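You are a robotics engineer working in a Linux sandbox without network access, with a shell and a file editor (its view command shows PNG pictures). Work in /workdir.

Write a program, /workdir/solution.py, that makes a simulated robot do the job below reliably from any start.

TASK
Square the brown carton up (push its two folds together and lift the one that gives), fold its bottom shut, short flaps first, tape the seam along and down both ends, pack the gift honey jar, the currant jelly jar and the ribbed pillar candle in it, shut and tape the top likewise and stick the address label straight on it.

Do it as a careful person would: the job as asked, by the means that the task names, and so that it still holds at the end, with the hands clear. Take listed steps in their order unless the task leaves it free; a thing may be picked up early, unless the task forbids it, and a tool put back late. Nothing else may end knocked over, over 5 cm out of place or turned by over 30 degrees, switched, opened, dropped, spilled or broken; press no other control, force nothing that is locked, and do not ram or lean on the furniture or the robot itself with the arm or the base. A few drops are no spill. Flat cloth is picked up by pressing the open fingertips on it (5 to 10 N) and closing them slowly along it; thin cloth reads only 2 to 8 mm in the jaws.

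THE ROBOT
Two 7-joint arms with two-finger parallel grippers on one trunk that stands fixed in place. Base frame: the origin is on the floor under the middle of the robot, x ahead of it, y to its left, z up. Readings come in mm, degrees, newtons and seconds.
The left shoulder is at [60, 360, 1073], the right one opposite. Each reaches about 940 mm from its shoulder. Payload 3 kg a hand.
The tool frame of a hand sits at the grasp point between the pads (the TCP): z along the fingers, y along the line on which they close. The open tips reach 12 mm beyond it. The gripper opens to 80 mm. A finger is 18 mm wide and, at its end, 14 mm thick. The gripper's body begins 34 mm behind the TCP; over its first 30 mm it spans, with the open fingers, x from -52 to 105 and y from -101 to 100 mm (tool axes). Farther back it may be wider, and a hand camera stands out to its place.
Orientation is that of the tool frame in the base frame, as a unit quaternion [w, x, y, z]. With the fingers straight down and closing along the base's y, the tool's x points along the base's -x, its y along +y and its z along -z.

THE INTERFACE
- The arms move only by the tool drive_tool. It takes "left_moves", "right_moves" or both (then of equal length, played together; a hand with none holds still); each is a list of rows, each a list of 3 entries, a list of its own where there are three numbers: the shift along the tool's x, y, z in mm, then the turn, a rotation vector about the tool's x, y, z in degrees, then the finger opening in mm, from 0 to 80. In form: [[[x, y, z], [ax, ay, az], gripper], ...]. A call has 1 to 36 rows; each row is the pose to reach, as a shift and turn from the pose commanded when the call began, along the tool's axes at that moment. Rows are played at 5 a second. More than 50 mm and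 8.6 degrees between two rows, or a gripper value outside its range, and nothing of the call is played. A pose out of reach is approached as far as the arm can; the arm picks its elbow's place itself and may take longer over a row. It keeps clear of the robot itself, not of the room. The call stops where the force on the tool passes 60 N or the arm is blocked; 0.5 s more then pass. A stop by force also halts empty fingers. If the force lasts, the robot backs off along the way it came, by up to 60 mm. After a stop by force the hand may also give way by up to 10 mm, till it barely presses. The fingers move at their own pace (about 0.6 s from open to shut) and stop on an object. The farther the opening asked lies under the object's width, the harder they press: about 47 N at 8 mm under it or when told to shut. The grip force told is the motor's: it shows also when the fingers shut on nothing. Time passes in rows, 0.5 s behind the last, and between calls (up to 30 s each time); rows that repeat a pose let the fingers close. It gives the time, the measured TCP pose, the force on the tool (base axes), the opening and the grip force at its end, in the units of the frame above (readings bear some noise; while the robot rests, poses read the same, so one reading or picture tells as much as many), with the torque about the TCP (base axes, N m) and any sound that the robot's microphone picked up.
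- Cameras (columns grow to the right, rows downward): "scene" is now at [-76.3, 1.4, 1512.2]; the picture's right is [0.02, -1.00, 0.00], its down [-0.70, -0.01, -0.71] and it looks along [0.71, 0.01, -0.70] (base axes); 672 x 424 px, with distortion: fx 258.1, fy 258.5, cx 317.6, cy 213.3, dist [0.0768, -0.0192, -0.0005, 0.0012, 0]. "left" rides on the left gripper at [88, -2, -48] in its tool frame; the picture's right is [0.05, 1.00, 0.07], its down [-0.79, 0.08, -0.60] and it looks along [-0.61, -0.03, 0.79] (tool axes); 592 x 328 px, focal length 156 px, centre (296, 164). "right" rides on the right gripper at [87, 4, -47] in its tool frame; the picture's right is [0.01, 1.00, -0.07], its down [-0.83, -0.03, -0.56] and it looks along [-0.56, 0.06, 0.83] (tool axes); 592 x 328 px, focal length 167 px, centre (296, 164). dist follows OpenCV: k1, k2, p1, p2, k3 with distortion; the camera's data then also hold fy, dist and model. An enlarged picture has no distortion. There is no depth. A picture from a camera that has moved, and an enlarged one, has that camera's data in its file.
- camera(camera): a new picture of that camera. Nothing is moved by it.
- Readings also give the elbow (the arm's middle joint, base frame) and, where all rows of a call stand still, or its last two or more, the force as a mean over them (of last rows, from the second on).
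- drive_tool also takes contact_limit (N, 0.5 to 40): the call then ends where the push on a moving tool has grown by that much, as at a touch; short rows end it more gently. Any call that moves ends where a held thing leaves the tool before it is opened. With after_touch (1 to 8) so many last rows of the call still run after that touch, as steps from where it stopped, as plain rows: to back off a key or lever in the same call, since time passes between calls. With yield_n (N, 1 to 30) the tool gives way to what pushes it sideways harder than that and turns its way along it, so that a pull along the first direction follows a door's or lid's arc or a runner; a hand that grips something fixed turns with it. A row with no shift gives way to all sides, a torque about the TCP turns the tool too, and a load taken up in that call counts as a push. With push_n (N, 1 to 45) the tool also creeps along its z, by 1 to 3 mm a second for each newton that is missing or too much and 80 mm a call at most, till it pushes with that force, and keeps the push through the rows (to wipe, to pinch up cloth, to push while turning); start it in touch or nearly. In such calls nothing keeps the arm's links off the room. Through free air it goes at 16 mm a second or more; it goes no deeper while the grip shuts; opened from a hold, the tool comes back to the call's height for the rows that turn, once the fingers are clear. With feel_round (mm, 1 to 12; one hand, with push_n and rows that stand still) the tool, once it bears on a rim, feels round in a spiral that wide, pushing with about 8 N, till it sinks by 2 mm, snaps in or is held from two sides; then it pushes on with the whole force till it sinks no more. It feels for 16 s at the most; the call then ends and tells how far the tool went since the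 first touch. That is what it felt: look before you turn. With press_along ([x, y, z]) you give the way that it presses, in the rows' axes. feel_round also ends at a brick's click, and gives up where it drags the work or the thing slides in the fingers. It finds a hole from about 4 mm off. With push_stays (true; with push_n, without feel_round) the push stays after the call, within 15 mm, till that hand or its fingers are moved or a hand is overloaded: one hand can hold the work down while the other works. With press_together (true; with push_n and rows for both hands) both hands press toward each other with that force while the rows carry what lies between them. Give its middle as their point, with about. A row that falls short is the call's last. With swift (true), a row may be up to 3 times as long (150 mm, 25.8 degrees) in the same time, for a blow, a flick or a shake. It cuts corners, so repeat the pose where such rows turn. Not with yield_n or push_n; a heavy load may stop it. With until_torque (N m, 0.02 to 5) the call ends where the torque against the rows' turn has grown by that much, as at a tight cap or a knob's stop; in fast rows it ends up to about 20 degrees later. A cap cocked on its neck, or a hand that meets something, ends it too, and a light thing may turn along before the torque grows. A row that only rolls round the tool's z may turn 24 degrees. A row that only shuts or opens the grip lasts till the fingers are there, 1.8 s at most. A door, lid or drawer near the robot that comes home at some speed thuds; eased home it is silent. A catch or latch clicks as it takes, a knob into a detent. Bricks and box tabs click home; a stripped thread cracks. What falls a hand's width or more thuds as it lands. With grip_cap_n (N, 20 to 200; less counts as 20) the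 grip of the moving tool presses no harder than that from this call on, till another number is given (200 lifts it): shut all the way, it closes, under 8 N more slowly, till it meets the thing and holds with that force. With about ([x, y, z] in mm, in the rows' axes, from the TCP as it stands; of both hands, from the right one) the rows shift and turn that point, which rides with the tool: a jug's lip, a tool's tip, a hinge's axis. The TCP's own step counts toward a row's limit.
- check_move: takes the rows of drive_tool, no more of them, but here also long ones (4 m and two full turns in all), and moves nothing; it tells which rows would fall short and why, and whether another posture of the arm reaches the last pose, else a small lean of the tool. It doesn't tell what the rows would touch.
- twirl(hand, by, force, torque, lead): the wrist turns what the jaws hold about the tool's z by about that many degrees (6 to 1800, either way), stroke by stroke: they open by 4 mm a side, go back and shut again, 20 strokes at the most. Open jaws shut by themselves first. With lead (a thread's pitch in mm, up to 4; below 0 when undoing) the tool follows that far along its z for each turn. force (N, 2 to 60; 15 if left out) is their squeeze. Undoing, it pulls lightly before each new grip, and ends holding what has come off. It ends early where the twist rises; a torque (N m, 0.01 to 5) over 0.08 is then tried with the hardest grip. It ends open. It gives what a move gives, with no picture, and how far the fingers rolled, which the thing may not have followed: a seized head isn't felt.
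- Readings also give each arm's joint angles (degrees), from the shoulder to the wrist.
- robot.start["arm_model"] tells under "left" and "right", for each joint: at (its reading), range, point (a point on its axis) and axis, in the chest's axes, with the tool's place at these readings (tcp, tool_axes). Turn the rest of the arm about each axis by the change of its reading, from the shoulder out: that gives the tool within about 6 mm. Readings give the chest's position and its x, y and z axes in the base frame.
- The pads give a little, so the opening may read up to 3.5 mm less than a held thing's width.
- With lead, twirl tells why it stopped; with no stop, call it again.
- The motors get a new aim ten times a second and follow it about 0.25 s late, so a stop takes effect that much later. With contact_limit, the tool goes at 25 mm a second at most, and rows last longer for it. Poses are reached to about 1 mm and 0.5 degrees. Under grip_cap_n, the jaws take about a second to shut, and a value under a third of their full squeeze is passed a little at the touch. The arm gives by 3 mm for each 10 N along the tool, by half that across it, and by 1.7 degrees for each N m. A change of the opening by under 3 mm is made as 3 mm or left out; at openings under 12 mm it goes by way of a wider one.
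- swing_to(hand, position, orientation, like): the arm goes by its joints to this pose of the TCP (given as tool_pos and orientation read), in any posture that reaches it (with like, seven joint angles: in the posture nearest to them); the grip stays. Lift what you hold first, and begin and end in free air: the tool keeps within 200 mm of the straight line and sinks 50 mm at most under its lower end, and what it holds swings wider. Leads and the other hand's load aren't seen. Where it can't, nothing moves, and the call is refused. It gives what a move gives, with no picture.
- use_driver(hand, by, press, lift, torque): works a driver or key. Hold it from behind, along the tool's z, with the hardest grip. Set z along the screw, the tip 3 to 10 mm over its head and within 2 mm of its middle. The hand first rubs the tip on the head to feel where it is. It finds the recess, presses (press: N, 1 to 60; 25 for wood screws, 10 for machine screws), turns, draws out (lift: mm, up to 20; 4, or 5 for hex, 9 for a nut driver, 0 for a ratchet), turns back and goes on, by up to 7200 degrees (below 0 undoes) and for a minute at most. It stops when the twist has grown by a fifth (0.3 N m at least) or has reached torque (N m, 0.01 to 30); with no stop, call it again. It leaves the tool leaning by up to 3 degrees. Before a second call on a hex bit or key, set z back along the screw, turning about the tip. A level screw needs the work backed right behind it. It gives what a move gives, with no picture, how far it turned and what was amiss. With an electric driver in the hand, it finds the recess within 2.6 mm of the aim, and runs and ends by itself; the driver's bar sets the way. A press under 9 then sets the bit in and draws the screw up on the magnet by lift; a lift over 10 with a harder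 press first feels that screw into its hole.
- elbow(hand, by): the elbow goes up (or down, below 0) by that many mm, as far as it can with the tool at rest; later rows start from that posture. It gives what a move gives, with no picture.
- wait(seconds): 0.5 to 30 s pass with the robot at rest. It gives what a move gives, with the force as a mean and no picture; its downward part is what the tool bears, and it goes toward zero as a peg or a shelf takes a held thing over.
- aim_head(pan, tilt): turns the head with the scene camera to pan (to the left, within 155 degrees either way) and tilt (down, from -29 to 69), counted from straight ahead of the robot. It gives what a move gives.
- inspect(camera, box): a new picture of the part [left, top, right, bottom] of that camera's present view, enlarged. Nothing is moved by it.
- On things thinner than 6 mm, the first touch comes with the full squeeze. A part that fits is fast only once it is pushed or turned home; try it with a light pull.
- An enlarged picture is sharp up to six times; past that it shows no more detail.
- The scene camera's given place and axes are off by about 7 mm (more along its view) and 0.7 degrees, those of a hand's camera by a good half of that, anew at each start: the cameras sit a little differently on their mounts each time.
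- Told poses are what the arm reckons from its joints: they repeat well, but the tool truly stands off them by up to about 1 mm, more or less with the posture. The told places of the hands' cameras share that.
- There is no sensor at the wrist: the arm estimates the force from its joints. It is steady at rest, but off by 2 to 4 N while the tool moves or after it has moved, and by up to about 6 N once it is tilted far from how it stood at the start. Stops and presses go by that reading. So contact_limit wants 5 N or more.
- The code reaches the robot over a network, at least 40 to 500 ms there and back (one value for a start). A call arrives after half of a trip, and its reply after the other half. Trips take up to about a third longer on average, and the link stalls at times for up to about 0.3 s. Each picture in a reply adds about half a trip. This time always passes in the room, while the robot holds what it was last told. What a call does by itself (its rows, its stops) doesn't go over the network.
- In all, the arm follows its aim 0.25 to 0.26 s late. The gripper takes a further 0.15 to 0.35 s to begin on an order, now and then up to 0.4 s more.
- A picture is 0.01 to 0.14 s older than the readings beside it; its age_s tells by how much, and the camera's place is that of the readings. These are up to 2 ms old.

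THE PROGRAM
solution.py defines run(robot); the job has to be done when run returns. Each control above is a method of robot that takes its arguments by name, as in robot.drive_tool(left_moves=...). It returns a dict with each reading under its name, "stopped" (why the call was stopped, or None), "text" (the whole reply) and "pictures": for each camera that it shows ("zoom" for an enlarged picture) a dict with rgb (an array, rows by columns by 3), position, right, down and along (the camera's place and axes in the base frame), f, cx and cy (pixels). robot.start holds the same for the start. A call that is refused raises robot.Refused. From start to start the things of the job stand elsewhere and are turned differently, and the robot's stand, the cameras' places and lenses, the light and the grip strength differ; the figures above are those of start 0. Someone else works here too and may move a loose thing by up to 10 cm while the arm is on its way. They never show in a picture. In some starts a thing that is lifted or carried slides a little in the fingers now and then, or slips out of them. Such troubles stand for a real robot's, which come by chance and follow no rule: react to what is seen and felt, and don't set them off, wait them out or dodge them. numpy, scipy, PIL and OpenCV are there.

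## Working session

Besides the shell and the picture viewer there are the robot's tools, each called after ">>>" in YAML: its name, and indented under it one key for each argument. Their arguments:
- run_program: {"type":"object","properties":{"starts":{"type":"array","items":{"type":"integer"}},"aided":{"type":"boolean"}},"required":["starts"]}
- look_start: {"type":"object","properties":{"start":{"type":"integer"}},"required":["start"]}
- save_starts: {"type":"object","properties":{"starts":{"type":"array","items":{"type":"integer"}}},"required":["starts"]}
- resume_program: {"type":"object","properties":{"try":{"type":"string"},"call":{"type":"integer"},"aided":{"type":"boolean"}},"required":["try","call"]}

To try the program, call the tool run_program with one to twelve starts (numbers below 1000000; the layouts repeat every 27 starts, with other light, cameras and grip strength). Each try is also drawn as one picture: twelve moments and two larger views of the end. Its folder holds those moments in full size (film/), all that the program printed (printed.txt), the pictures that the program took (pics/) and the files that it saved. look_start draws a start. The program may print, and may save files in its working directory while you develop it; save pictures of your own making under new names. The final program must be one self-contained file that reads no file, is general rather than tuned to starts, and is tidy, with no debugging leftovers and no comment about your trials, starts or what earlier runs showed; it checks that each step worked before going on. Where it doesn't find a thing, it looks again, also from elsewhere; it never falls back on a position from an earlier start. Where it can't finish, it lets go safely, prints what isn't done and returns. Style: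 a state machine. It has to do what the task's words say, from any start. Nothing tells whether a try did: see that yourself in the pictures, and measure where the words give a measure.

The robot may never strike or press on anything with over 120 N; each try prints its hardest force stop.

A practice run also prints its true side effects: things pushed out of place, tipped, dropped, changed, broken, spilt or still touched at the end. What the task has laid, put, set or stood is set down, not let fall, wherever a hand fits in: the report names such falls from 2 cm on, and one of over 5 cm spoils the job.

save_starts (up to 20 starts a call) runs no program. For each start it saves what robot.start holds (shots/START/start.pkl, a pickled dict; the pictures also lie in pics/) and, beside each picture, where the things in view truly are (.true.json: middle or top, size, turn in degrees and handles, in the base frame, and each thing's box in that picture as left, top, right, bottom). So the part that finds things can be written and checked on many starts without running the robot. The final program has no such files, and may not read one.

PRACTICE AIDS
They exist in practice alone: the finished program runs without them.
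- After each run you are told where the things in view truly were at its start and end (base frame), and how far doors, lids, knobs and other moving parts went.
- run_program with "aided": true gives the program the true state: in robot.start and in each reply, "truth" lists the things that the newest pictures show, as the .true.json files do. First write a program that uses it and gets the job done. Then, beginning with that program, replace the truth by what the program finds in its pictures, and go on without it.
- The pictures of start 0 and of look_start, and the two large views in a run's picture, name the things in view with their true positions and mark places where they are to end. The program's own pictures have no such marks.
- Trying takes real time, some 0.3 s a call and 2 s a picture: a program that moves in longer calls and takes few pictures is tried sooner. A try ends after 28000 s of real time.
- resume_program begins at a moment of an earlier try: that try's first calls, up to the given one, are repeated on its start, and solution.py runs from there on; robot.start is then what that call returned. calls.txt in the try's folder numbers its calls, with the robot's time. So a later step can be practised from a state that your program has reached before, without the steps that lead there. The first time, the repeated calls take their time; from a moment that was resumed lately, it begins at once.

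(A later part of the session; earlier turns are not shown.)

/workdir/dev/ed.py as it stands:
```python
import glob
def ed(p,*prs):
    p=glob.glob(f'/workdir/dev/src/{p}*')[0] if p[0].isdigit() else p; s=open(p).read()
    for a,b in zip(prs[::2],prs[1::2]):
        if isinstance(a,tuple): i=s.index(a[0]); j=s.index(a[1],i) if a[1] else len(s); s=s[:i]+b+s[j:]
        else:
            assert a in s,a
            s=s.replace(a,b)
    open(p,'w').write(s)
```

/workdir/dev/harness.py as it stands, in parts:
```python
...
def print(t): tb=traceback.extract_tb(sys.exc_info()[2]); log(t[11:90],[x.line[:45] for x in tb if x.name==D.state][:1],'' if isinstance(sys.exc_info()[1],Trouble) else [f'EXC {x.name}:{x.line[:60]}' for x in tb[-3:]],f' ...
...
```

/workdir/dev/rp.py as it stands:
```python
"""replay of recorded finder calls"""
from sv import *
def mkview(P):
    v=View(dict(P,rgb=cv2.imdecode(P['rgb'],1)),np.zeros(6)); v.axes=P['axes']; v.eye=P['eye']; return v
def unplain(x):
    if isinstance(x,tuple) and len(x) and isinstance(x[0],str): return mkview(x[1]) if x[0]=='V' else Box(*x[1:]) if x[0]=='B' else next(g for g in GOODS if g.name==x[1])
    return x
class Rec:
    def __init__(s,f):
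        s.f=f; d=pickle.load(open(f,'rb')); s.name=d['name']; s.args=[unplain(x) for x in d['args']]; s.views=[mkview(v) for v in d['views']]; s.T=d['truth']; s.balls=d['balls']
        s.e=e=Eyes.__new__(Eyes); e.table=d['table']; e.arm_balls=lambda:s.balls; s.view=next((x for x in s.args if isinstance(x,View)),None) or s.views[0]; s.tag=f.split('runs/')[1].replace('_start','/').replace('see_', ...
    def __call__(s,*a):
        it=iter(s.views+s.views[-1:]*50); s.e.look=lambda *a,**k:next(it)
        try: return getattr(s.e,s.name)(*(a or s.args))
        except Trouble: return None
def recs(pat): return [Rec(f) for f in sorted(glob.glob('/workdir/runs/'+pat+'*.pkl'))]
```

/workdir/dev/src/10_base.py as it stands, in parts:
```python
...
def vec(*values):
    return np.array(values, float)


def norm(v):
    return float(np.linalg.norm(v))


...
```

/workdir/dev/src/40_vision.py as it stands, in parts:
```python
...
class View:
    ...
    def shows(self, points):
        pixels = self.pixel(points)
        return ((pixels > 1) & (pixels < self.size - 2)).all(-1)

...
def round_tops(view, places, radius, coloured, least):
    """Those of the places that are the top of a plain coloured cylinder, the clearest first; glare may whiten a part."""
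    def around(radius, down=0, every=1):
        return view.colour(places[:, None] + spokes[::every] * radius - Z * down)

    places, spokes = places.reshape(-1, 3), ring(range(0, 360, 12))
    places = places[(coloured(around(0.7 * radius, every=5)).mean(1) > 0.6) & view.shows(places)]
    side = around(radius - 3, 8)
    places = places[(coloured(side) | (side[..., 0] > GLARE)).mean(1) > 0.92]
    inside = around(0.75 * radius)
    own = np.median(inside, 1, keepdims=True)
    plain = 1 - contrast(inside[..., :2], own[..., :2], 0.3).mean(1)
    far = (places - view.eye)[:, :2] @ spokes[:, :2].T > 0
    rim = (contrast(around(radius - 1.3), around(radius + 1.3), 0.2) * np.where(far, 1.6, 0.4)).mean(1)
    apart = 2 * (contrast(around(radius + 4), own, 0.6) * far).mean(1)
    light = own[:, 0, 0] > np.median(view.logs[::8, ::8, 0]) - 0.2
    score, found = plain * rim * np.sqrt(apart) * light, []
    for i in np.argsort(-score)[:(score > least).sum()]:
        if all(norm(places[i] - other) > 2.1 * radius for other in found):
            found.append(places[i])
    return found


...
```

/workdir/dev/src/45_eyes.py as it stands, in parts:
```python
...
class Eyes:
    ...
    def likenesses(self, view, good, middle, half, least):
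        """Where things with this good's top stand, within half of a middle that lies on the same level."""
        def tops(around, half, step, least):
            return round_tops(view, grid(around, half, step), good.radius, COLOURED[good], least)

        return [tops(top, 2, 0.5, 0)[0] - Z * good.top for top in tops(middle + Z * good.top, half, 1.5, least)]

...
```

```bash
cd /workdir/dev && cat tgn.py && cat t13.py && cat src/35_things.py && grep -n "round_tops" src/*.py
```

```text
import rp,sys
from sv import *
bad=[];n=0
for r in rp.recs(sys.argv[1]+'/see_*_good_near'):
    g=r.args[0]; t=[t for k,t in r.T.items() if g.name in k]
    if not t: continue
    p=vec(*t[0]['centre'][:2]); b=r(); n+=1
    if b is None or norm(b[:2]-p)>8: bad.append(f"{r.tag[1:11]}{g.name[:3]}{'H' if r.view.eye[2]<1300 else 'S'}:{None if b is None else int(norm(b[:2]-p))}/{norm(r.args[1][:2]-p):.0f}")
print(n,*bad)
import rp,sys
from sv import *
np.set_printoptions(precision=2)
for pat in ('089_start16/see_0384','089_start33/see_0424','089_start37/see_0362','089_start27/see_00[23]?_good_jel'):
  for r in rp.recs(pat)[:1]:
    g=r.args[0]; t=[t for k,t in r.T.items() if g.name in k][0]; view=r.view; radius=g.radius; coloured=COLOURED[g]
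    places=grid(vec(*t['centre'][:2],r.args[1][2]+g.top),5,1).reshape(-1,3); spokes=ring(range(0,360,12))
    def around(radius, down=0, every=1): return view.colour(places[:, None] + spokes[::every] * radius - Z * down)
    c1=coloured(around(0.7*radius,every=5)).mean(1); side=around(radius-3,8); c2=(coloured(side)|(side[...,0]>GLARE)).mean(1)
    inside = around(0.75 * radius); own = np.median(inside, 1, keepdims=True)
    plain = 1 - contrast(inside[..., :2], own[..., :2], 0.3).mean(1)
    far = (places - view.eye)[:, :2] @ spokes[:, :2].T > 0
    rim = (contrast(around(radius - 1.3), around(radius + 1.3), 0.2) * np.where(far, 1.6, 0.4)).mean(1)
    apart = 2 * (contrast(around(radius + 4), own, 0.6) * far).mean(1); i=rim.argmax()
    print(r.tag,places[i,:2]-t['centre'][:2],vec(c1[i],c2[i],plain[i],rim[i],apart[i]),np.exp(own[i,0])-10,np.exp(inside[i].max(0))-10,np.exp(np.median(view.logs[::8, ::8, 0]))-10)


# ---------------------------------------------------------------- the things of the job

CARD = 3.7
HALF_LENGTH, HALF_WIDTH = 113.6, 83.0
SHORT_HINGE, LONG_HINGE = (110.0, 44.0), (79.6, 48.0)
FLAP = 82.0
LID = 51.5
ON_FLAPS, ON_BOTTOM = 128.5, 50.5
FINGER_END, FINGER_HALF_WIDTH, FINGER_THICKNESS = 12.0, 9.0, 14.0
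WALLS = NEAR, FAR, LEFT, RIGHT = (-1, 0), (1, 0), (0, 1), (0, -1)

# How far the flaps of these four walls are folded inward, at stages of the work.
UPRIGHT, ONE_OUT, FLARED = (0, 0, 0, 0), (0, 0, 0, -68), (-18, 0, -54, -68)
SPRUNG, SHUT = (57, 57, 30, 25), (90, 90, 90, 90)


@dataclass(frozen=True, eq=False)
class Box:
    """The carton: the middle of its walls, the way its seam runs (u, away from the robot), its corner angle."""
    c: np.ndarray
    yaw: float
    corner: float = 90.0

    @property
    def u(self):
        return heading(self.yaw)

    @property
    def v(self):
        return heading(self.yaw + 90)

    def at(self, along=0.0, across=0.0, up=0.0):
        return self.c + self.u * along + heading(self.yaw + self.corner) * across + Z * up

    def holds(self, point):
        return abs((point - self.c) @ self.u) < HALF_LENGTH and abs((point - self.c) @ self.v) < HALF_WIDTH

    def out(self, side):
        """The outward normal of a wall."""
        return side[0] * heading(self.yaw + self.corner - 90) + side[1] * self.v

    def on_flap(self, side, angle, reach, face=CARD, aside=0.0):
        """A point of a wall's upper flap, when that is folded inward by angle; face is 0 on its inside."""
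        if side[0]:
            hinge = self.at(side[0] * SHORT_HINGE[0], aside, SHORT_HINGE[1])
        else:
            hinge = self.at(aside, side[1] * LONG_HINGE[0], LONG_HINGE[1])
        out = self.out(side)
        return hinge + (Z * cos(angle) - out * sin(angle)) * reach + (out * cos(angle) + Z * sin(angle)) * face


@dataclass(frozen=True)
class Good:
    """A thing to pack: the radius and height of its round top, the height of the grip, the radius of its body."""
    name: str
    radius: float
    top: float
    grip: float
    body: float


GOODS = HONEY, JELLY, CANDLE = (Good("honey jar", 22, 70, 66, 25), Good("jelly jar", 22, 70, 66, 25),
                                Good("pillar candle", 23.5, 55, 56, 23.5))
LABEL_HALF_LENGTH, LABEL_HALF_WIDTH, LABEL_HEIGHT = 57.0, 38.0, 75.5
GUN_HUB, GUN_HANDLE, GUN_BUTT = (37, 8, 53), (-88, -18, 29), -152.0
src/40_vision.py:130:def round_tops(view, places, radius, coloured, least):
src/45_eyes.py:210:            return round_tops(view, grid(around, half, step), good.radius, COLOURED[good], least)
```

```bash
cd /workdir/dev && sed -n 1,129p src/40_vision.py
```

```text
# ---------------------------------------------------------------- pictures

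class View:
    """An enlarged picture, with its camera's place put right by a mount error (turn and shift in its own axes)."""

    def __init__(self, picture, mount):
        told = np.column_stack([picture["right"], picture["down"], picture["along"]])
        self.picture, self.size = picture, vec(*picture["rgb"].shape[1::-1])
        self.axes = told @ Rotation.from_rotvec(mount[:3], degrees=True).as_matrix()
        self.eye = vec(*picture["position"]) + told @ mount[3:]
        self.focal, self.centre = picture["f"], vec(picture["cx"] - 0.5, picture["cy"] - 0.5)

    @cached_property
    def logs(self):
        """Logarithms of the colours: their differences do not depend on the light."""
        return np.log(cv2.GaussianBlur(np.float32(self.picture["rgb"]), (0, 0), 0.7) + 10)

    @cached_property
    def edges(self):
        """For each of twelve directions of a line, how near each pixel lies to an edge that runs that way."""
        def slope(angle):
            return np.linalg.norm(right * cos(angle) + down * sin(angle), axis=2, keepdims=True)

        down, right = np.gradient(cv2.GaussianBlur(self.logs, (0, 0), 0.8), axis=(0, 1))
        edges = [contrast(np.maximum(slope(angle + 90) - 3 * slope(angle), 0), 0, 0.03) for angle in range(0, 180, 15)]
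        return ndimage.gaussian_filter(ndimage.maximum_filter(ndimage.uniform_filter(edges, (1, 3, 3)), (1, 5, 5)),
                                       (0, 1.5, 1.5))

    def pixel(self, points):
        seen = (points - self.eye) @ self.axes
        return seen[..., :2] / np.maximum(seen[..., 2:], 1) * self.focal + self.centre

    def shows(self, points):
        pixels = self.pixel(points)
        return ((pixels > 1) & (pixels < self.size - 2)).all(-1)

    def at_pixels(self, pixels):
        where = [pixels[..., 1], pixels[..., 0]]
        return np.stack([ndimage.map_coordinates(self.logs[..., i], where, order=1, mode="nearest") for i in range(3)], -1)

    def colour(self, points):
        return self.at_pixels(self.pixel(points))

    def onto(self, points, height):
        """Moves points along their lines of sight to this height."""
        sight = points - self.eye
        return self.eye + sight * (height - self.eye[2]) / sight[..., 2:]


def grid(middle, half, step):
    """Level points around a middle, as an array of rows (x) by columns (y)."""
    x, y = (np.arange(-h, h + step / 2, step) for h in np.broadcast_to(half, 2))
    return middle + x[:, None, None] * X + y[None, :, None] * Y


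def ring(angles):
    return np.array([heading(angle) for angle in angles])


def contrast(a, b, faint=0.08):
    """How clearly two colours differ, from 0 to 1."""
    step = np.linalg.norm(a - b, axis=-1) ** 2
    return step / (step + faint ** 2)


def hue(colour):
    """From 0 for red to 1 for yellow; not a number where the colour is pale."""
    r, g, b = np.moveaxis(np.exp(colour), -1, 0)
    return (g - b) / np.where(r > 1.9 * np.minimum(g, b), np.maximum(r - b, 1), np.nan)


def is_red(colour):
    return hue(colour) < 0.3


def is_yellow(colour):
    return hue(colour) > 0.5


GLARE = math.log(240)
COLOURED = {HONEY: is_yellow, JELLY: is_red, CANDLE: is_yellow}


def broad(mask, radius):
    """The parts of a mask that a disc of this radius fits into."""
    disc = cv2.getStructuringElement(cv2.MORPH_ELLIPSE, (2 * round(radius) + 1,) * 2)
    return cv2.morphologyEx(np.uint8(mask), cv2.MORPH_OPEN, disc)


def patches(mask, points, least):
    """The points of each connected patch of a mask, the largest first."""
    labels, count = ndimage.label(mask)
    sizes = np.bincount(labels.ravel())
    return [points[labels == i] for i in sorted(range(1, count + 1), key=lambda i: -sizes[i]) if sizes[i] >= least]


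def rectangle(points):
    """Middle, direction, length and width of the least rectangle around level points."""
    (x, y), (a, b), angle = cv2.minAreaRect(np.float32(points[:, :2]))
    return vec(x, y, points[0, 2]), wrap(angle if a > b else angle + 90, 180), max(a, b), min(a, b)


def finger_pixels(view, pose, doubt):
    """Where the ends of a hand's white fingers are, and the pixels that show them."""
    def marks(side, spots):
        return np.array([pose.p + pose.R @ vec(FINGER_HALF_WIDTH, side * (pose.gap / 2 + y), z) for y, z in spots])

    heights = (-4, -1, 2, 5, 8)
    pairs = [((10.2, z), (7.6, z)) for z in heights] + [((12.6, z), (15.4, z)) for z in heights]
    pairs += [((y, 9.2), (y, 12.2)) for y in (10.4, 11, 11.6, 12.2)]

    def match(side, shifts):
        inner, outer = (view.at_pixels(view.pixel(marks(side, spots)) + shifts[:, None]).min(-1) for spots in zip(*pairs))
        return np.tanh(0.6 * (inner - outer)).mean(1)

    scale = view.focal / ((pose.p - view.eye) @ view.axes[:, 2])
    shifts = grid(np.zeros(3), doubt, doubt / 45).reshape(-1, 3)[:, :2] * scale
    common = shifts[np.argmax(sum(ndimage.maximum_filter(match(side, shifts).reshape(91, 91), 5) for side in (1, -1)))]
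    shifts = common + grid(np.zeros(3), 5, 0.2).reshape(-1, 3)[:, :2] * scale
    sightings = []
    for side in (1, -1):
        score, end = match(side, shifts), marks(side, [(11.4, 6)])[0]
        if score.max() > 0.25:
            sightings.append((end, view.pixel(end) + shifts[score.argmax()]))
    return sightings
```

```bash
cd /workdir/dev && sed -n 1,265p src/45_eyes.py
```

```text
# ---------------------------------------------------------------- finding things

BENCH, BENCH_HALF = vec(720, -170, 0), (270, 720)
TABLE_TOP = 32.0
MOUNT_DOUBT = vec(0.7, 0.7, 0.7, 6, 6, 9)
LOOKOUTS = {"left": vec(520, 150, 400), "right": vec(520, -330, 400)}


class Eyes:
    """Finds the things of the job. Each finder raises Trouble where it does not see its thing."""

    def __init__(self, bot):
        self.bot = bot
        self.camera = "scene"
        self.lenses = dict(bot.now["pictures"])
        self.mounts = {camera: np.zeros(6) for camera in self.lenses}
        self.held_at = {hand: bot.pose(hand) for hand in HANDS}
        self.table = 750.0
        self.fit = 0.0

    def look(self, middle, half, camera=None, height=0.0):
        """An enlarged picture of the room around a point."""
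        camera = camera or self.camera
        corners = middle + np.array(list(product((-1, 1), repeat=3))) * (*np.broadcast_to(half, 2), height)
        if camera in HANDS:
            now, then = self.bot.pose(camera), self.held_at[camera]
            corners = then.p + (corners - now.p) @ now.R @ then.R.T
        lens = View(self.lenses[camera], self.mounts[camera])
        pixels = np.clip(lens.pixel(corners), 0, lens.size)
        extent = lens.size * np.clip(((np.ptp(pixels, axis=0) + 8) / lens.size).max(), 1 / 6, 1)
        low = np.clip((pixels.min(0) + pixels.max(0) - extent) / 2, 0, lens.size - extent)
        reply = self.bot.call("inspect", camera=camera, box=[int(edge) for edge in (*low, *(low + extent))])
        return View(reply["pictures"]["zoom"], self.mounts[camera])

    def seek(self, hand, finder, *arguments):
        """Runs a finder with the head camera and, where that fails, with the camera of a hand held over the table."""
        with suppress(Trouble):
            return finder(*arguments)
        self.bot.go(hand, replace(PARKED[hand], p=LOOKOUTS[hand] + Z * self.table), hold=2)
        self.camera = hand
        try:
            return finder(*arguments)
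        finally:
            self.camera = "scene"
            self.bot.go(hand, PARKED[hand])

    def overview(self):
        return self.look(BENCH + Z * self.table, BENCH_HALF)

    def sight_fingers(self, camera, hand):
        pose = self.bot.pose(hand)
        view = self.look(pose.p, 100 if camera == "scene" else (12, 55), camera, 15)
        return [(view.picture, *seen) for seen in finger_pixels(view, pose, 45 if camera == "scene" else 14)]

    def calibrate(self, camera, sightings):
        """Finds how a camera truly sits, from where it saw fingers. Tells how many of the sightings agree."""
        def misses(mount):
            views = [View(picture, mount) for picture, _, _ in sightings]
            return np.reshape([(view.pixel(point) - pixel) * norm(point - view.eye) / view.focal
                               for view, (_, point, pixel) in zip(views, sightings)], (-1, 2))

        def faults(mount, trust):
            return np.r_[(misses(mount) * trust[:, None]).ravel() / 0.6, mount / MOUNT_DOUBT]

        mount = np.zeros(6)
        for leeway in (40, 20, 10, 5, 3, 3):
            trust = 1 / (1 + (misses(mount) ** 2).sum(1) / leeway ** 2)
            mount = least_squares(faults, mount, args=[trust]).x
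        self.mounts[camera] = mount
        return int((trust > 0.5).sum())

    def arm_balls(self):
        return np.vstack([self.bot.arms[hand].balls(self.bot.joints(hand)) for hand in HANDS])

    def flat_carton(self):
        """The flat carton, roughly: where the picture of the whole bench shows its edges best."""
        def tried(yaw):
            parts = lying_slabs(Box(middle, yaw, 2))
            score = support(view, edge_marks(parts), parts, NO_BALLS, shifts)
            return score.max(), Box(middle + shifts[score.argmax()], yaw, 2)

        view, middle, shifts = self.overview(), BENCH + Z * self.table, grid(np.zeros(3), (200, 500), 7).reshape(-1, 3)
        score, box = max(map(tried, range(-159, -20, 3)), key=lambda found: found[0])
        require(score > 0.55, "the flat carton is not to be seen")
        return box

    def fitted(self, view, shape, guesses, doubt):
        """The figures of the carton that fit best: near one of the guesses or, if clearly better, farther off."""
        balls = self.arm_balls()
        fits = [(*fit_slabs(view, shape, guess, doubt, balls), 0.04) for guess in guesses]
        if len(fits) > 1 or fits[0][1] < 0.5:
            fits += [(*fit_slabs(view, shape, search_slabs(view, shape, guess, balls), doubt, balls), 0)
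                     for guess in guesses]
        figures, self.fit, _ = max(fits, key=lambda found: found[1] + found[2])
        require(self.fit > 0.33, "the carton is not to be seen as it should be")
        return figures

    def lying_carton(self, guess, doubt=(10, 10, 2, 0.1)):
        def box(figures):
            return Box(vec(*figures[:2], self.table), *figures[2:])

        rise = sin(guess.corner)
        view = self.look(guess.at(80 * cos(guess.corner), 0, 80 * rise), (190, 215), height=50 * rise)
        return box(self.fitted(view, lambda figures: lying_slabs(box(figures)),
                               [(*guess.c[:2], guess.yaw, guess.corner)], doubt))

    def upright_carton(self, guess, likely):
        """The carton and the angles of its upper flaps, which are expected near one of the likely sets."""
        def box(figures):
            return Box(vec(*figures[:2], guess.c[2]), *figures[2:4])

        lower = UPRIGHT if guess.c[2] > self.table + 100 else SHUT
        corner, doubts = guess.corner, (2, 8, 8, 8, 8)
        if min(map(min, likely)) > 80:
            corner, doubts = np.clip(corner, 88.7, 91.3), (0.7, 0.5, 0.5, 3, 3)
        view = self.look(guess.at(up=20 - 20 * cos(lower[0])), (150, 200), height=100)
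        figures = self.fitted(view, lambda figures: slabs(box(figures), figures[4:], lower),
                              [(*guess.c[:2], guess.yaw, corner, *flaps) for flaps in likely], (9, 9, 2.5, *doubts))
        return box(figures), figures[4:]

    def is_shut(self, box):
        """Whether the right long flap, which faces the camera, shows at no open angle."""
        view, balls, no_shift = self.look(box.at(up=LID), 170), self.arm_balls(), np.zeros((1, 3))
        shapes = [slabs(box, (90, 90, 90, angle), SHUT) for angle in range(-84, 67, 3)]
        return all(support(view, edge_marks(parts[RIGHT_FLAP])[:, FREE_EDGES], parts, balls, no_shift)[0] < 0.65
                   for parts in shapes)

    def seam_is_taped(self, box):
        view = self.look(box.at(up=LID), 140, height=30)
        return shows_tape(view, box, [(along, LID) for along in range(-100, 101, 10)])

    def end_is_taped(self, box, end, camera):
        view = self.look(box.at(end * HALF_LENGTH, 0, 20), 70, camera, 40)
        return shows_tape(view, box, [(end * HALF_LENGTH, LID - down) for down in range(12, 29, 2)])

    def table_edge(self, flat):
        """The table's front edge, as a Box on it whose u points over the table."""
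        def change(edge, height):
            colour = view.colour(edge.at(up=height) + depths[:, None, None] * edge.u + np.arange(-450, 450, 10)[:, None] * edge.v)
            return contrast(np.median(colour[:-3] - colour[3:], 1), 0, 0.15)

        view, depths, edges = self.overview(), np.arange(0, -230, -2.0), []
        for yaw in np.arange(-20, 20.1, 0.5):
            edge = Box(flat.at(80) - X * 70, yaw)
            score = change(edge, 0) + change(edge, -TABLE_TOP)
            edges.append((score.max(), Box(edge.at(depths[score.argmax()] - 3), yaw)))
        score, edge = max(edges, key=lambda found: found[0])
        require(score > 0.4, "the table's edge is not to be seen")
        return edge

    def label(self):
        """The address label on its feeder: a light oblong of its size with a dark surround."""
        view, points = self.overview(), grid(BENCH + vec(60, 0, self.table + LABEL_HEIGHT), BENCH_HALF, 2)
        for level in np.arange(4.0, 5.3, 0.2):
            for rough in light_oblongs(view, points, level, 2):
                if lightness_beside(view, rough, -5) > 1.7 * lightness_beside(view, rough, 10):
                    if label := self.label_near(rough):
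                        return label
        raise Trouble("the address label is not to be seen")

    def label_near(self, rough):
        """The label, if it lies flat near a place."""
        view = self.look(rough.c, 90)
        paper = np.percentile(np.exp(view.colour(grid(rough.c, 30, 2)).min(-1)), 75)
        level = math.log((paper + lightness_beside(view, rough, 10)) / 2)
        return next(light_oblongs(view, grid(rough.c, 85, 0.5), level, 0.5), None)

    def gun(self):
        """The tape gun; u runs from the handle to the roller. Overturned, it is mirrored: its corner is -90."""
        overview = self.overview()
        for finder in self.gun_in, self.overturned_gun_in:
            with suppress(Trouble):
                rough = finder(overview, BENCH, BENCH_HALF, 2.5)
                return finder(self.look(rough.at(-35, 0, 40), 140), rough.c, 200, 1)
        raise Trouble("the tape gun is not to be seen")

    def gun_in(self, view, middle, half, step):
        """The tape gun, by its red hub and handle."""
        points = grid(vec(*middle[:2], self.table + GUN_HUB[2]), half, step)
        red = broad(is_red(view.colour(points)) & view.shows(points), 5 / step)
        parts = [rectangle(patch) for patch in patches(red, points, 1500 / step ** 2)]
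        stem = np.subtract(GUN_HUB, GUN_HANDLE)
        for (hub, _, across, narrow), (handle, _, length, _) in permutations(parts, 2):
            way = hub - view.onto(handle, self.table + GUN_HANDLE[2])
            if 42 < narrow <= across < 90 and 90 < length < 180 and abs(norm(way) - norm(stem)) < 30:
                yaw = azimuth(way) - math.degrees(math.asin(stem[1] / norm(way[:2])))
                return Box(hub - turn(Z, yaw) @ GUN_HUB, yaw)
        raise Trouble("the tape gun is not to be seen")

    def overturned_gun_in(self, view, middle, half, step):
        """The tape gun with its plate up, by its red handle and the roll of tape at one end of that."""
        def orange(gun):
            roll = gun.at(*GUN_HUB[:2], 28) + ring(azimuth(view.eye - gun.c) + np.arange(-80, 81, 10)) * 50
            return np.percentile(view.colour(roll) @ vec(1, 0, -1), 60)

        points = grid(vec(*middle[:2], self.table), half, step)
        red = is_red(view.colour(points + Z * 17)) & is_red(view.colour(points + Z * 41)) & view.shows(points)
        for handle, yaw, length, width in map(rectangle, patches(broad(red, 5 / step), points, 1500 / step ** 2)):
            ends = [Box(handle - heading(way) * length / 2, way, -90) for way in (yaw, yaw + 180)]
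            gun = max((replace(end, c=end.at(-GUN_BUTT, -GUN_HANDLE[1])) for end in ends), key=orange)
            if 65 < length < 140 and width < 40 and orange(gun) > 1.2:
                return gun
        raise Trouble("the tape gun is not to be seen")

    def likenesses(self, view, good, middle, half, least):
        """Where things with this good's top stand, within half of a middle that lies on the same level."""
        def tops(around, half, step, least):
            return round_tops(view, grid(around, half, step), good.radius, COLOURED[good], least)

        return [tops(top, 2, 0.5, 0)[0] - Z * good.top for top in tops(middle + Z * good.top, half, 1.5, least)]

    def good(self, good, middle, half):
        """Where a good stands, within half of a middle."""
        view = self.look(middle + Z * 35, np.maximum(half, 120), height=35)
        for place in self.likenesses(view, good, middle, half, 0.55):
            if has_neck(view, place + Z * good.top) != (good is CANDLE):
                return place
        raise Trouble(f"the {good.name} is not to be seen")

    def good_near(self, good, middle, half, others, camera=None):
        """Where a good stands that was last at middle; others are the places of the other goods."""
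        view = self.look(middle + Z * good.top, max(100, half - 25), camera)
        for place in self.likenesses(view, good, middle, 18, 0.3) or self.likenesses(view, good, middle, half, 0.55):
            if all(norm(place - other) > 38 for other in others):
                return place
        raise Trouble(f"the {good.name} is not to be seen where it was")

    def fallen_good(self, good, middle, others):
        """A good that lies on its side near a place: its middle, and as u the way to its top."""
        def lying(yaw):
            box = Box(middle + Z * good.body, yaw)
            back = np.array([box.at(along * good.top, across) + unit(view.eye - box.c) * 20
                             for along in (-0.4, -0.2, 0, 0.2, 0.4) for across in (-14, -7, 0, 7, 14)])
            colours = view.colour(back + shifts[:, None])
            coloured = COLOURED[good](colours)
            score = support(view, lying_outline(box, good, view.eye), NO_SLABS, NO_BALLS, shifts)
            i = np.argmax(score := score * np.minimum(1, 2.5 * coloured.mean(1)))
            hues = np.where(coloured[i], hue(colours[i]), -1)
            return score[i], Box(box.c + shifts[i], yaw + 180 * (np.median(hues[:5]) > np.median(hues[-5:])))

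        view, shifts = self.look(middle, 190), grid(np.zeros(3), 180, 2).reshape(-1, 3)
        balls = np.array([[*other + Z * 35, 38] for other in others]).reshape(-1, 4)
        shifts = shifts[~hidden(middle + Z * good.body + shifts, view.eye, NO_SLABS, balls)]
        score, box = max(map(lying, range(0, 180, 5)), key=lambda found: found[0])
        require(score > 0.5, f"the {good.name} is not to be seen, standing or lying")
        return box

    def bare_places(self, view, edge, start, goods):
        """Places with only table or goods all round: no other thing there, nor the table's end, crosses the grain."""
        step = 3
        across = (start - edge.c) @ edge.v + np.arange(0, 800, step)
        points = edge.c + np.arange(6, 330, step)[:, None, None] * edge.u + across[:, None] * edge.v
        colour = ndimage.uniform_filter1d(view.colour(points), 3, 0)
        change = np.roll(colour, 1, 1) - np.roll(colour, -1, 1)
        marked = np.linalg.norm(change, axis=2) > 0.17
        balls = np.array([[*place + Z * up, 36] for place in goods for up in (5, 35, 65)])
        marked &= ~hidden(points.reshape(-1, 3), view.eye, NO_SLABS, balls).reshape(marked.shape)
        marks, _ = ndimage.label(marked, np.ones((3, 3)))
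        bare = (~marked | (np.bincount(marks.ravel())[marks] < 12)) & view.shows(points)
        ends = np.linalg.norm(np.median(change * view.shows(points)[..., None], 0), axis=1)
        bare[:, 330 // step + np.argmax(ends[330 // step:-1]):] = False
        free = ndimage.distance_transform_edt(np.pad(bare, 1))[1:-1, 1:-1] * step > 42
        return points[::4, ::4][free[::4, ::4]]
```

```bash
cd /workdir/dev && cat > e1.py <<'EOF'
from ed import ed
ed('40', '''    """Those of the places that are the top of a plain coloured cylinder, the clearest first; glare may whiten a part."""''',
 '''    """Those of the places that are the top of a plain coloured cylinder, clearest first. Glare may whiten a part."""''',
 '''.mean(1) > 0.6) & view.shows(places)]''', '''.mean(1) > 1.4 * least - 0.1) & view.shows(places)]''',
 '''.mean(1) > 0.92]''', '''.mean(1) > least + 0.44]''')
ed('45', '''self.likenesses(view, good, middle, half, 0.55):
            if has_neck''', '''self.likenesses(view, good, middle, half, 0.48):
            if has_neck''',
 '''or self.likenesses(view, good, middle, half, 0.55):''', '''or self.likenesses(view, good, middle, half, 0.48):''')
EOF
python e1.py; ls /workdir/tries 2>/dev/null | tail -3; ls *.py; time python tgn.py '089_*'; time python tgn.py '08[67]_*'
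```

```text
aid.py
arm.py
b.py
bp.py
cal.py
cam.py
common.py
e.py
e1.py
ed.py
harness.py
kin.py
lay.py
lays.py
ld.py
lib0.py
lint.py
low.py
mont.py
off.py
old_roll.py
pv.py
reach1.py
reach2.py
rp.py
st.py
sv.py
t1.py
t10.py
t11.py
t12.py
t13.py
t2.py
t3.py
t4.py
t5.py
t6.py
t7.py
t8.py
t9.py
tfl.py
tg.py
tgn.py
tgood.py
tup.py
vg.py
125 89/16/0403jelS:None/8 89/16/0480honH:10/5 89/19/0066pilH:13/57 89/33/0438pilS:None/1 89/33/0445pilH:10/4 89/33/0451pilS:None/4 89/33/0458pilH:9/4 89/33/0464pilS:None/4 89/33/0471pilH:12/4 89/33/0478pilH:8/13 89/36/0406pilS:None/1 89/36/0413pilH:12/7 89/36/0420pilH:10/13 89/36/0426pilS:None/13 89/36/0433pilH:12/7 89/36/0440pilH:12/12
0
real	0m2.725s
user	0m2.656s
sys	0m0.192s

real	0m0.394s
user	0m0.544s
sys	0m0.052s
```

```bash
cd /workdir/dev && cat tgood.py; cat tg.py | head -30; ls /workdir/shots | wc -l; cat > t14.py <<'EOF'
import rp,sys
from sv import *
bad=[];n=0
for r in rp.recs(sys.argv[1]+'/see_*_good'):
    if 'near' in r.tag or 'fallen' in r.tag: continue
    g=r.args[0]; t=[t for k,t in r.T.items() if g.name in k]
    if not t: continue
    p=vec(*t[0]['centre'][:2]); b=r(); n+=1
    if b is None or norm(b[:2]-p)>8: bad.append(f"{r.tag[1:11]}{g.name[:3]}{'H' if r.view.eye[2]<1300 else 'S'}:{None if b is None else int(norm(b[:2]-p))}")
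print(n,*bad)
EOF
time python t14.py '08[6789]_*'
```

```text
from rp import *
from multiprocessing import Pool
def one(f):
    r=Rec(f); a=r.args if r.name=='good' else r.args[1:]; good,middle=a[:2]; v=r.view
    t=[t for k,t in r.T.items() if good.name in k]
    if not t: return None
    t=t[0]; p=vec(*t['centre'][:2],middle[2])
    def sc(top): return next((round(float(l),2) for l in np.arange(1,0,-.02) if round_tops(v,(top+Z*good.top)[None],good.radius,COLOURED[good],l)),0)
    L=r.e.likenesses(v,good,middle,(240,340) if r.name=='good' else 125,0.25)
    G=[vec(*x['centre'][:2],middle[2]) for k,x in r.T.items() if any(g.name in k for g in GOODS)]
    true=max([sc(q) for q in L if norm(q-p)<12]+[0]); false=max([sc(q) for q in L if min(norm(q-g) for g in G)>25]+[0])
    got=r()
    return r.tag,r.name,t['tilt'],true,false,None if got is None else round(norm(got-p),1)
if __name__=='__main__':
    fs=sorted(f for p in sys.argv[1:] for f in glob.glob(f'/workdir/runs/{p}/see_*_good*.pkl'))
    R=[x for x in Pool(8).map(one,fs,8) if x]
    for name in('good','good_below'):
        S=[x for x in R if x[1]==name]; A=np.array([x[3:5] for x in S]); np.set_printoptions(precision=2)
        print(name,len(S),'true pct',np.percentile(A[:,0],[2,5,10,50]),'false pct',np.percentile(A[:,1],[50,90,98,100]),'err',np.percentile([x[5] for x in S if x[5] is not None],[50,90,98]))
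    print(*[f'{x[0]} {x[2:]};' for x in R if x[5] is None or x[5]>8 or x[3]<.55 or x[4]>.5])
from rp import *
import collections
S=collections.defaultdict(list)
for r in recs(sys.argv[1]+'/see*good'):
    g=r.args[1]; t=next((t for k,t in r.T.items() if g.name in k),None); hand=r.view.eye[0]>200
    if not t or t['centre'][2]>r.e.table+50 or t['centre'][2]<700: continue
    p=r(); e=99 if p is None else norm((p-t['centre'])[:2]); S[g.name,hand].append(e)
    if e>9: print(r.tag,hand,round(e),end='; ')
print({k:(len(v),round(np.median(v),1)) for k,v in S.items()})
for r in recs(sys.argv[1]+'/see*gun'):
    g=r()
    if r.args[3]==1 or g is None: print(r.tag[4:-5],g and f'{g.c[0]:.0f},{g.c[1]:.0f},{g.yaw:.1f}',end='; ')
36Traceback (most recent call last):
  File "/workdir/dev/t14.py", line 8, in <module>
    p=vec(*t[0]['centre'][:2]); b=r(); n+=1
                                  ~^^
  File "/workdir/dev/rp.py", line 14, in __call__
    try: return getattr(s.e,s.name)(*(a or s.args))
                ~~~~~~~~~~~~~~~~~~~^^^^^^^^^^^^^^^^
TypeError: Eyes.good() missing 1 required positional argument: 'half'

real	0m5.789s
user	0m4.805s
sys	0m0.876s
```

```bash
cd /workdir/dev && time python t14.py '08[789]_*'; python b.py && cat lt.sh && cat harness.py | head -90
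```

```text
ok
#!/bin/bash
# lt.sh RUN : states and troubles only
for d in $(ls -d /workdir/runs/$(printf %03d $1)_* | sort -V); do echo "## ${d##*start}: $(grep -E '^=|^[a-z_]+:|FAIL|BAD|STOP|EXC|label on|thud|backing' $d/log.txt | grep -vE '^=(survey|prepare|feel|find_tube|find_side)' | cut -c1-${2:-150} | sed 's/^=\([a-z]\)[a-z]*_\([a-z][a-z]\)[a-z]*@/\1\2@/; s/^=\([a-z]\{3\}\)[a-z]*@/\1@/' | tr '\n' ' ' | tr -s ' ')"; done


# ================= development harness =================
import pickle, base64, traceback, sys, os
np.set_printoptions(suppress=True, precision=0, linewidth=200)
_log=open('log.txt','w'); _tr=open('trace.txt','w'); import re
def log(*a):
    _log.write(' '.join(str(x) for x in a)+'\n'); _log.flush()
def print(t): tb=traceback.extract_tb(sys.exc_info()[2]); log(t[11:90],[x.line[:45] for x in tb if x.name==D.state][:1],'' if isinstance(sys.exc_info()[1],Trouble) else [f'EXC {x.name}:{x.line[:60]}' for x in tb[-3:]],f'@{D.n}')
class D: n=0; verbose=False; truth={}; state=''
def fmt(v,k=0): return ','.join(f'{x:.{k}f}' for x in v)
_call=Bot.call
def call(s,name,**k):
    o=_call(s,name,**k); D.n+=1
    st=[x for x in traceback.extract_stack() if x.name not in('_play','move','go','both','shift','call','step','run','<module>','look','g')]
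    _tr.write(f"{D.n} {o.get('clock',0):.0f}s {name[:4]} "+'>'.join(x.name for x in st if x.filename==st[-1].filename)[-32:]+' '+''.join(re.findall(r'\["([a-z ]+)"\]',' '.join(x.line or '' for x in st[-3:]))[-1:])+' |'+' |'.join(f" {h[0]}{'*' if h+'_moves' in k or k.get('hand')==h else ''} {fmt(o[h+'_tool_pos'])} F{fmt(o[h+'_force'])} T{fmt(o[h+'_torque'],1)} g{o[h+'_finger_gap']:.1f}/{o[h+'_grasp_force']:.0f}" for h in HANDS if h+'_force' in o).replace('-0,','0,').replace('-0 ','0 ').replace('-0.0','0').replace('0.0','0')+' | '+' '.join(l[:200] for l in o.get('text','').split('\n') if name=='drive_tool' and not l.startswith(('left_','right_','left j','right j','clock','chest','head p')) and 'as much' not in l)+(' TOUCH' if 'as much' in (o.get('stopped') or '') else ' STOP' if o.get('stopped') else '')+'\n'); _tr.flush()
    if 'truth' in o:
        t=o['truth']; t=t.get('things',t) if isinstance(t,dict) else t
        if name in('camera','inspect','aim_head'): D.truth={x['name']:x for x in t}
    extra=[l[:90] for l in o.get('text','').split('\n') if l.startswith(('heard','the ')) and (D.verbose or l!='heard: rip')]
    if o.get('stopped') and (D.verbose or 'as much as' not in o['stopped']): extra.append('TOUCH' if 'as much as' in o['stopped'] else 'STOP '+o['stopped'][10:85])
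    if name=='drive_tool' and (D.verbose or extra):
        f=sys._getframe(1)
        if not extra and 'bear' in [x.name for x in traceback.extract_stack(limit=8)]: return o
        while f.f_code.co_name in('_play','move','go','both','shift','jaws','touch','call'): f=f.f_back
        if extra or f.f_code.co_name not in('swing','park'): log(f' [{D.n}] {f.f_code.co_name}:{f.f_lineno-getattr(f.f_code,"co_firstlineno")}',*[f"{h[0]} {fmt(o[h+'_tool_pos'])} F{fmt(o[h+'_force'])} g{o[h+'_finger_gap']:.0f}" for h in HANDS if h+'_moves' in k or D.verbose==2],*extra)
    elif extra: log(f' [{D.n}]',name,*extra)
    return o
Bot.call=call
_plan=Bot.plan
def plan(s,*a,**k):
    p=_plan(s,*a,**k)
    if p.margin<4 or D.verbose: log(f'   plan {p.choice}/{len(a[0])} margin {p.margin:.0f}')
    return p
Bot.plan=plan
def carton(tag=''):
    T=D.truth; out=[]
    for k,t in T.items():
        if 'now' in t and (abs(t['now'])>1.5 and 'back wall' not in k and 'right wall' not in k): out.append(k[13:].replace(' bottom flap','B').replace(' top flap','T').replace(' wall','W')+f"={t['now']:.0f}")
    c=T.get('brown carton'); i=T.get('brown carton inside')
    log('   ',tag,' '.join(sorted(out)),(fmt(c['centre']),c['yaw'],c['tilt']) if c else '', (fmt(i['top']),i['yaw']) if i else '')
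def peek(bot,pt=None,half=250,cam='scene'):
    o=bot.call('camera',camera=cam)
    if pt is not None:
        P=o['pictures'][cam]; q=np.array([P['right'],P['down'],P['along']])@(pt-P['position']); H,W=P['rgb'].shape[:2]
        u=P['cx']+P['f']*q[0]/q[2]; v=P['cy']+P['f']*q[1]/q[2]; w=P['f']*half/q[2]; h=w*H/W; T=D.truth
        bot.call('inspect',camera=cam,box=[int(x) for x in(max(0,u-w),max(0,v-h),min(W,u+w),min(H,v+h))]); D.truth={**D.truth,**T}
def corner_truth():
    T=D.truth; return T['brown carton left wall']['now'] if 'brown carton left wall' in T else T['brown carton right wall']['now'] if 'brown carton right wall' in T else 88
def run(robot):
    if SAVED:
        job,D.n,state=load(robot); state=START or state
    else: job=Job(robot); state='prepare'
    try:
        while state not in('end',STOP_AT):
            save(job,state); D.verbose=VERBOSE.get(state,0); D.state=state
            log(f'={state}@{D.n}')
            state=job.step(state) if hasattr(job,'step') else getattr(job,state)()
        save(job,state); log(f'== {state} @{D.n} t={job.bot.now["clock"]:.0f}')
    except Exception:
        e=sys.exc_info(); log('EXC',repr(e[1]),[f'{x.name}:{x.lineno}' for x in traceback.extract_tb(e[2])][1:],[l for l in job.bot.now.get('text','').split('\n') if not l.startswith(('left_','right_','clock','chest','head'))]); log(job.bot.joints('left'),job.bot.joints('right'))
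    peek(job.bot,getattr(job,'box',Box(vec(670,-170,850),0)).c,330); carton('end')
import io
class Pk(pickle.Pickler):
    def persistent_id(s,o):
        if o is s.robot: return 'robot'
        if isinstance(o,np.ndarray) and o.dtype==np.uint8 and o.ndim==3: return o.shape
        if isinstance(o,Good): return {CANDLE:'CANDLE',HONEY:'HONEY',JELLY:'JELLY'}[o]
        if isinstance(o,type) and globals().get(o.__name__) is o and o.__module__==Job.__module__: return o.__name__
class Up(pickle.Unpickler):
    def persistent_load(s,k): return s.robot if k=='robot' else np.zeros(k,np.uint8) if isinstance(k,tuple) else globals()[k]
def save(job,state):
    now=job.bot.now; job.bot.now={k:v for k,v in now.items() if k not in('pictures','truth','text')}
    with open(f'st_{D.n:04d}_{state}.pkl','wb') as f:
        p=Pk(f); p.robot=job.bot.robot; p.dump((job,D.n,state))
    job.bot.now=now
def load(robot):
    all=[]
    for b in SAVED:
        u=Up(io.BytesIO(base64.b64decode(b))); u.robot=robot; all.append(u.load())
    return min(all,key=lambda j:abs(j[0].bot.now['clock']-robot.start['clock'])+sum(norm(vec(*j[0].bot.now[k])-robot.start[k]) for k in('left_tool_pos','right_tool_pos','chest position')))Traceback (most recent call last):
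  File "/workdir/dev/t14.py", line 6, in <module>
    g=r.args[0]; t=[t for k,t in r.T.items() if g.name in k]
                                                ^^^^^^
AttributeError: 'str' object has no attribute 'name'

real	0m4.061s
user	0m4.508s
sys	0m0.272s
```

```bash
cd /workdir/dev && time python t14.py '089_*'
```

```text
188
real	0m38.586s
user	0m58.413s
sys	0m1.054s
```

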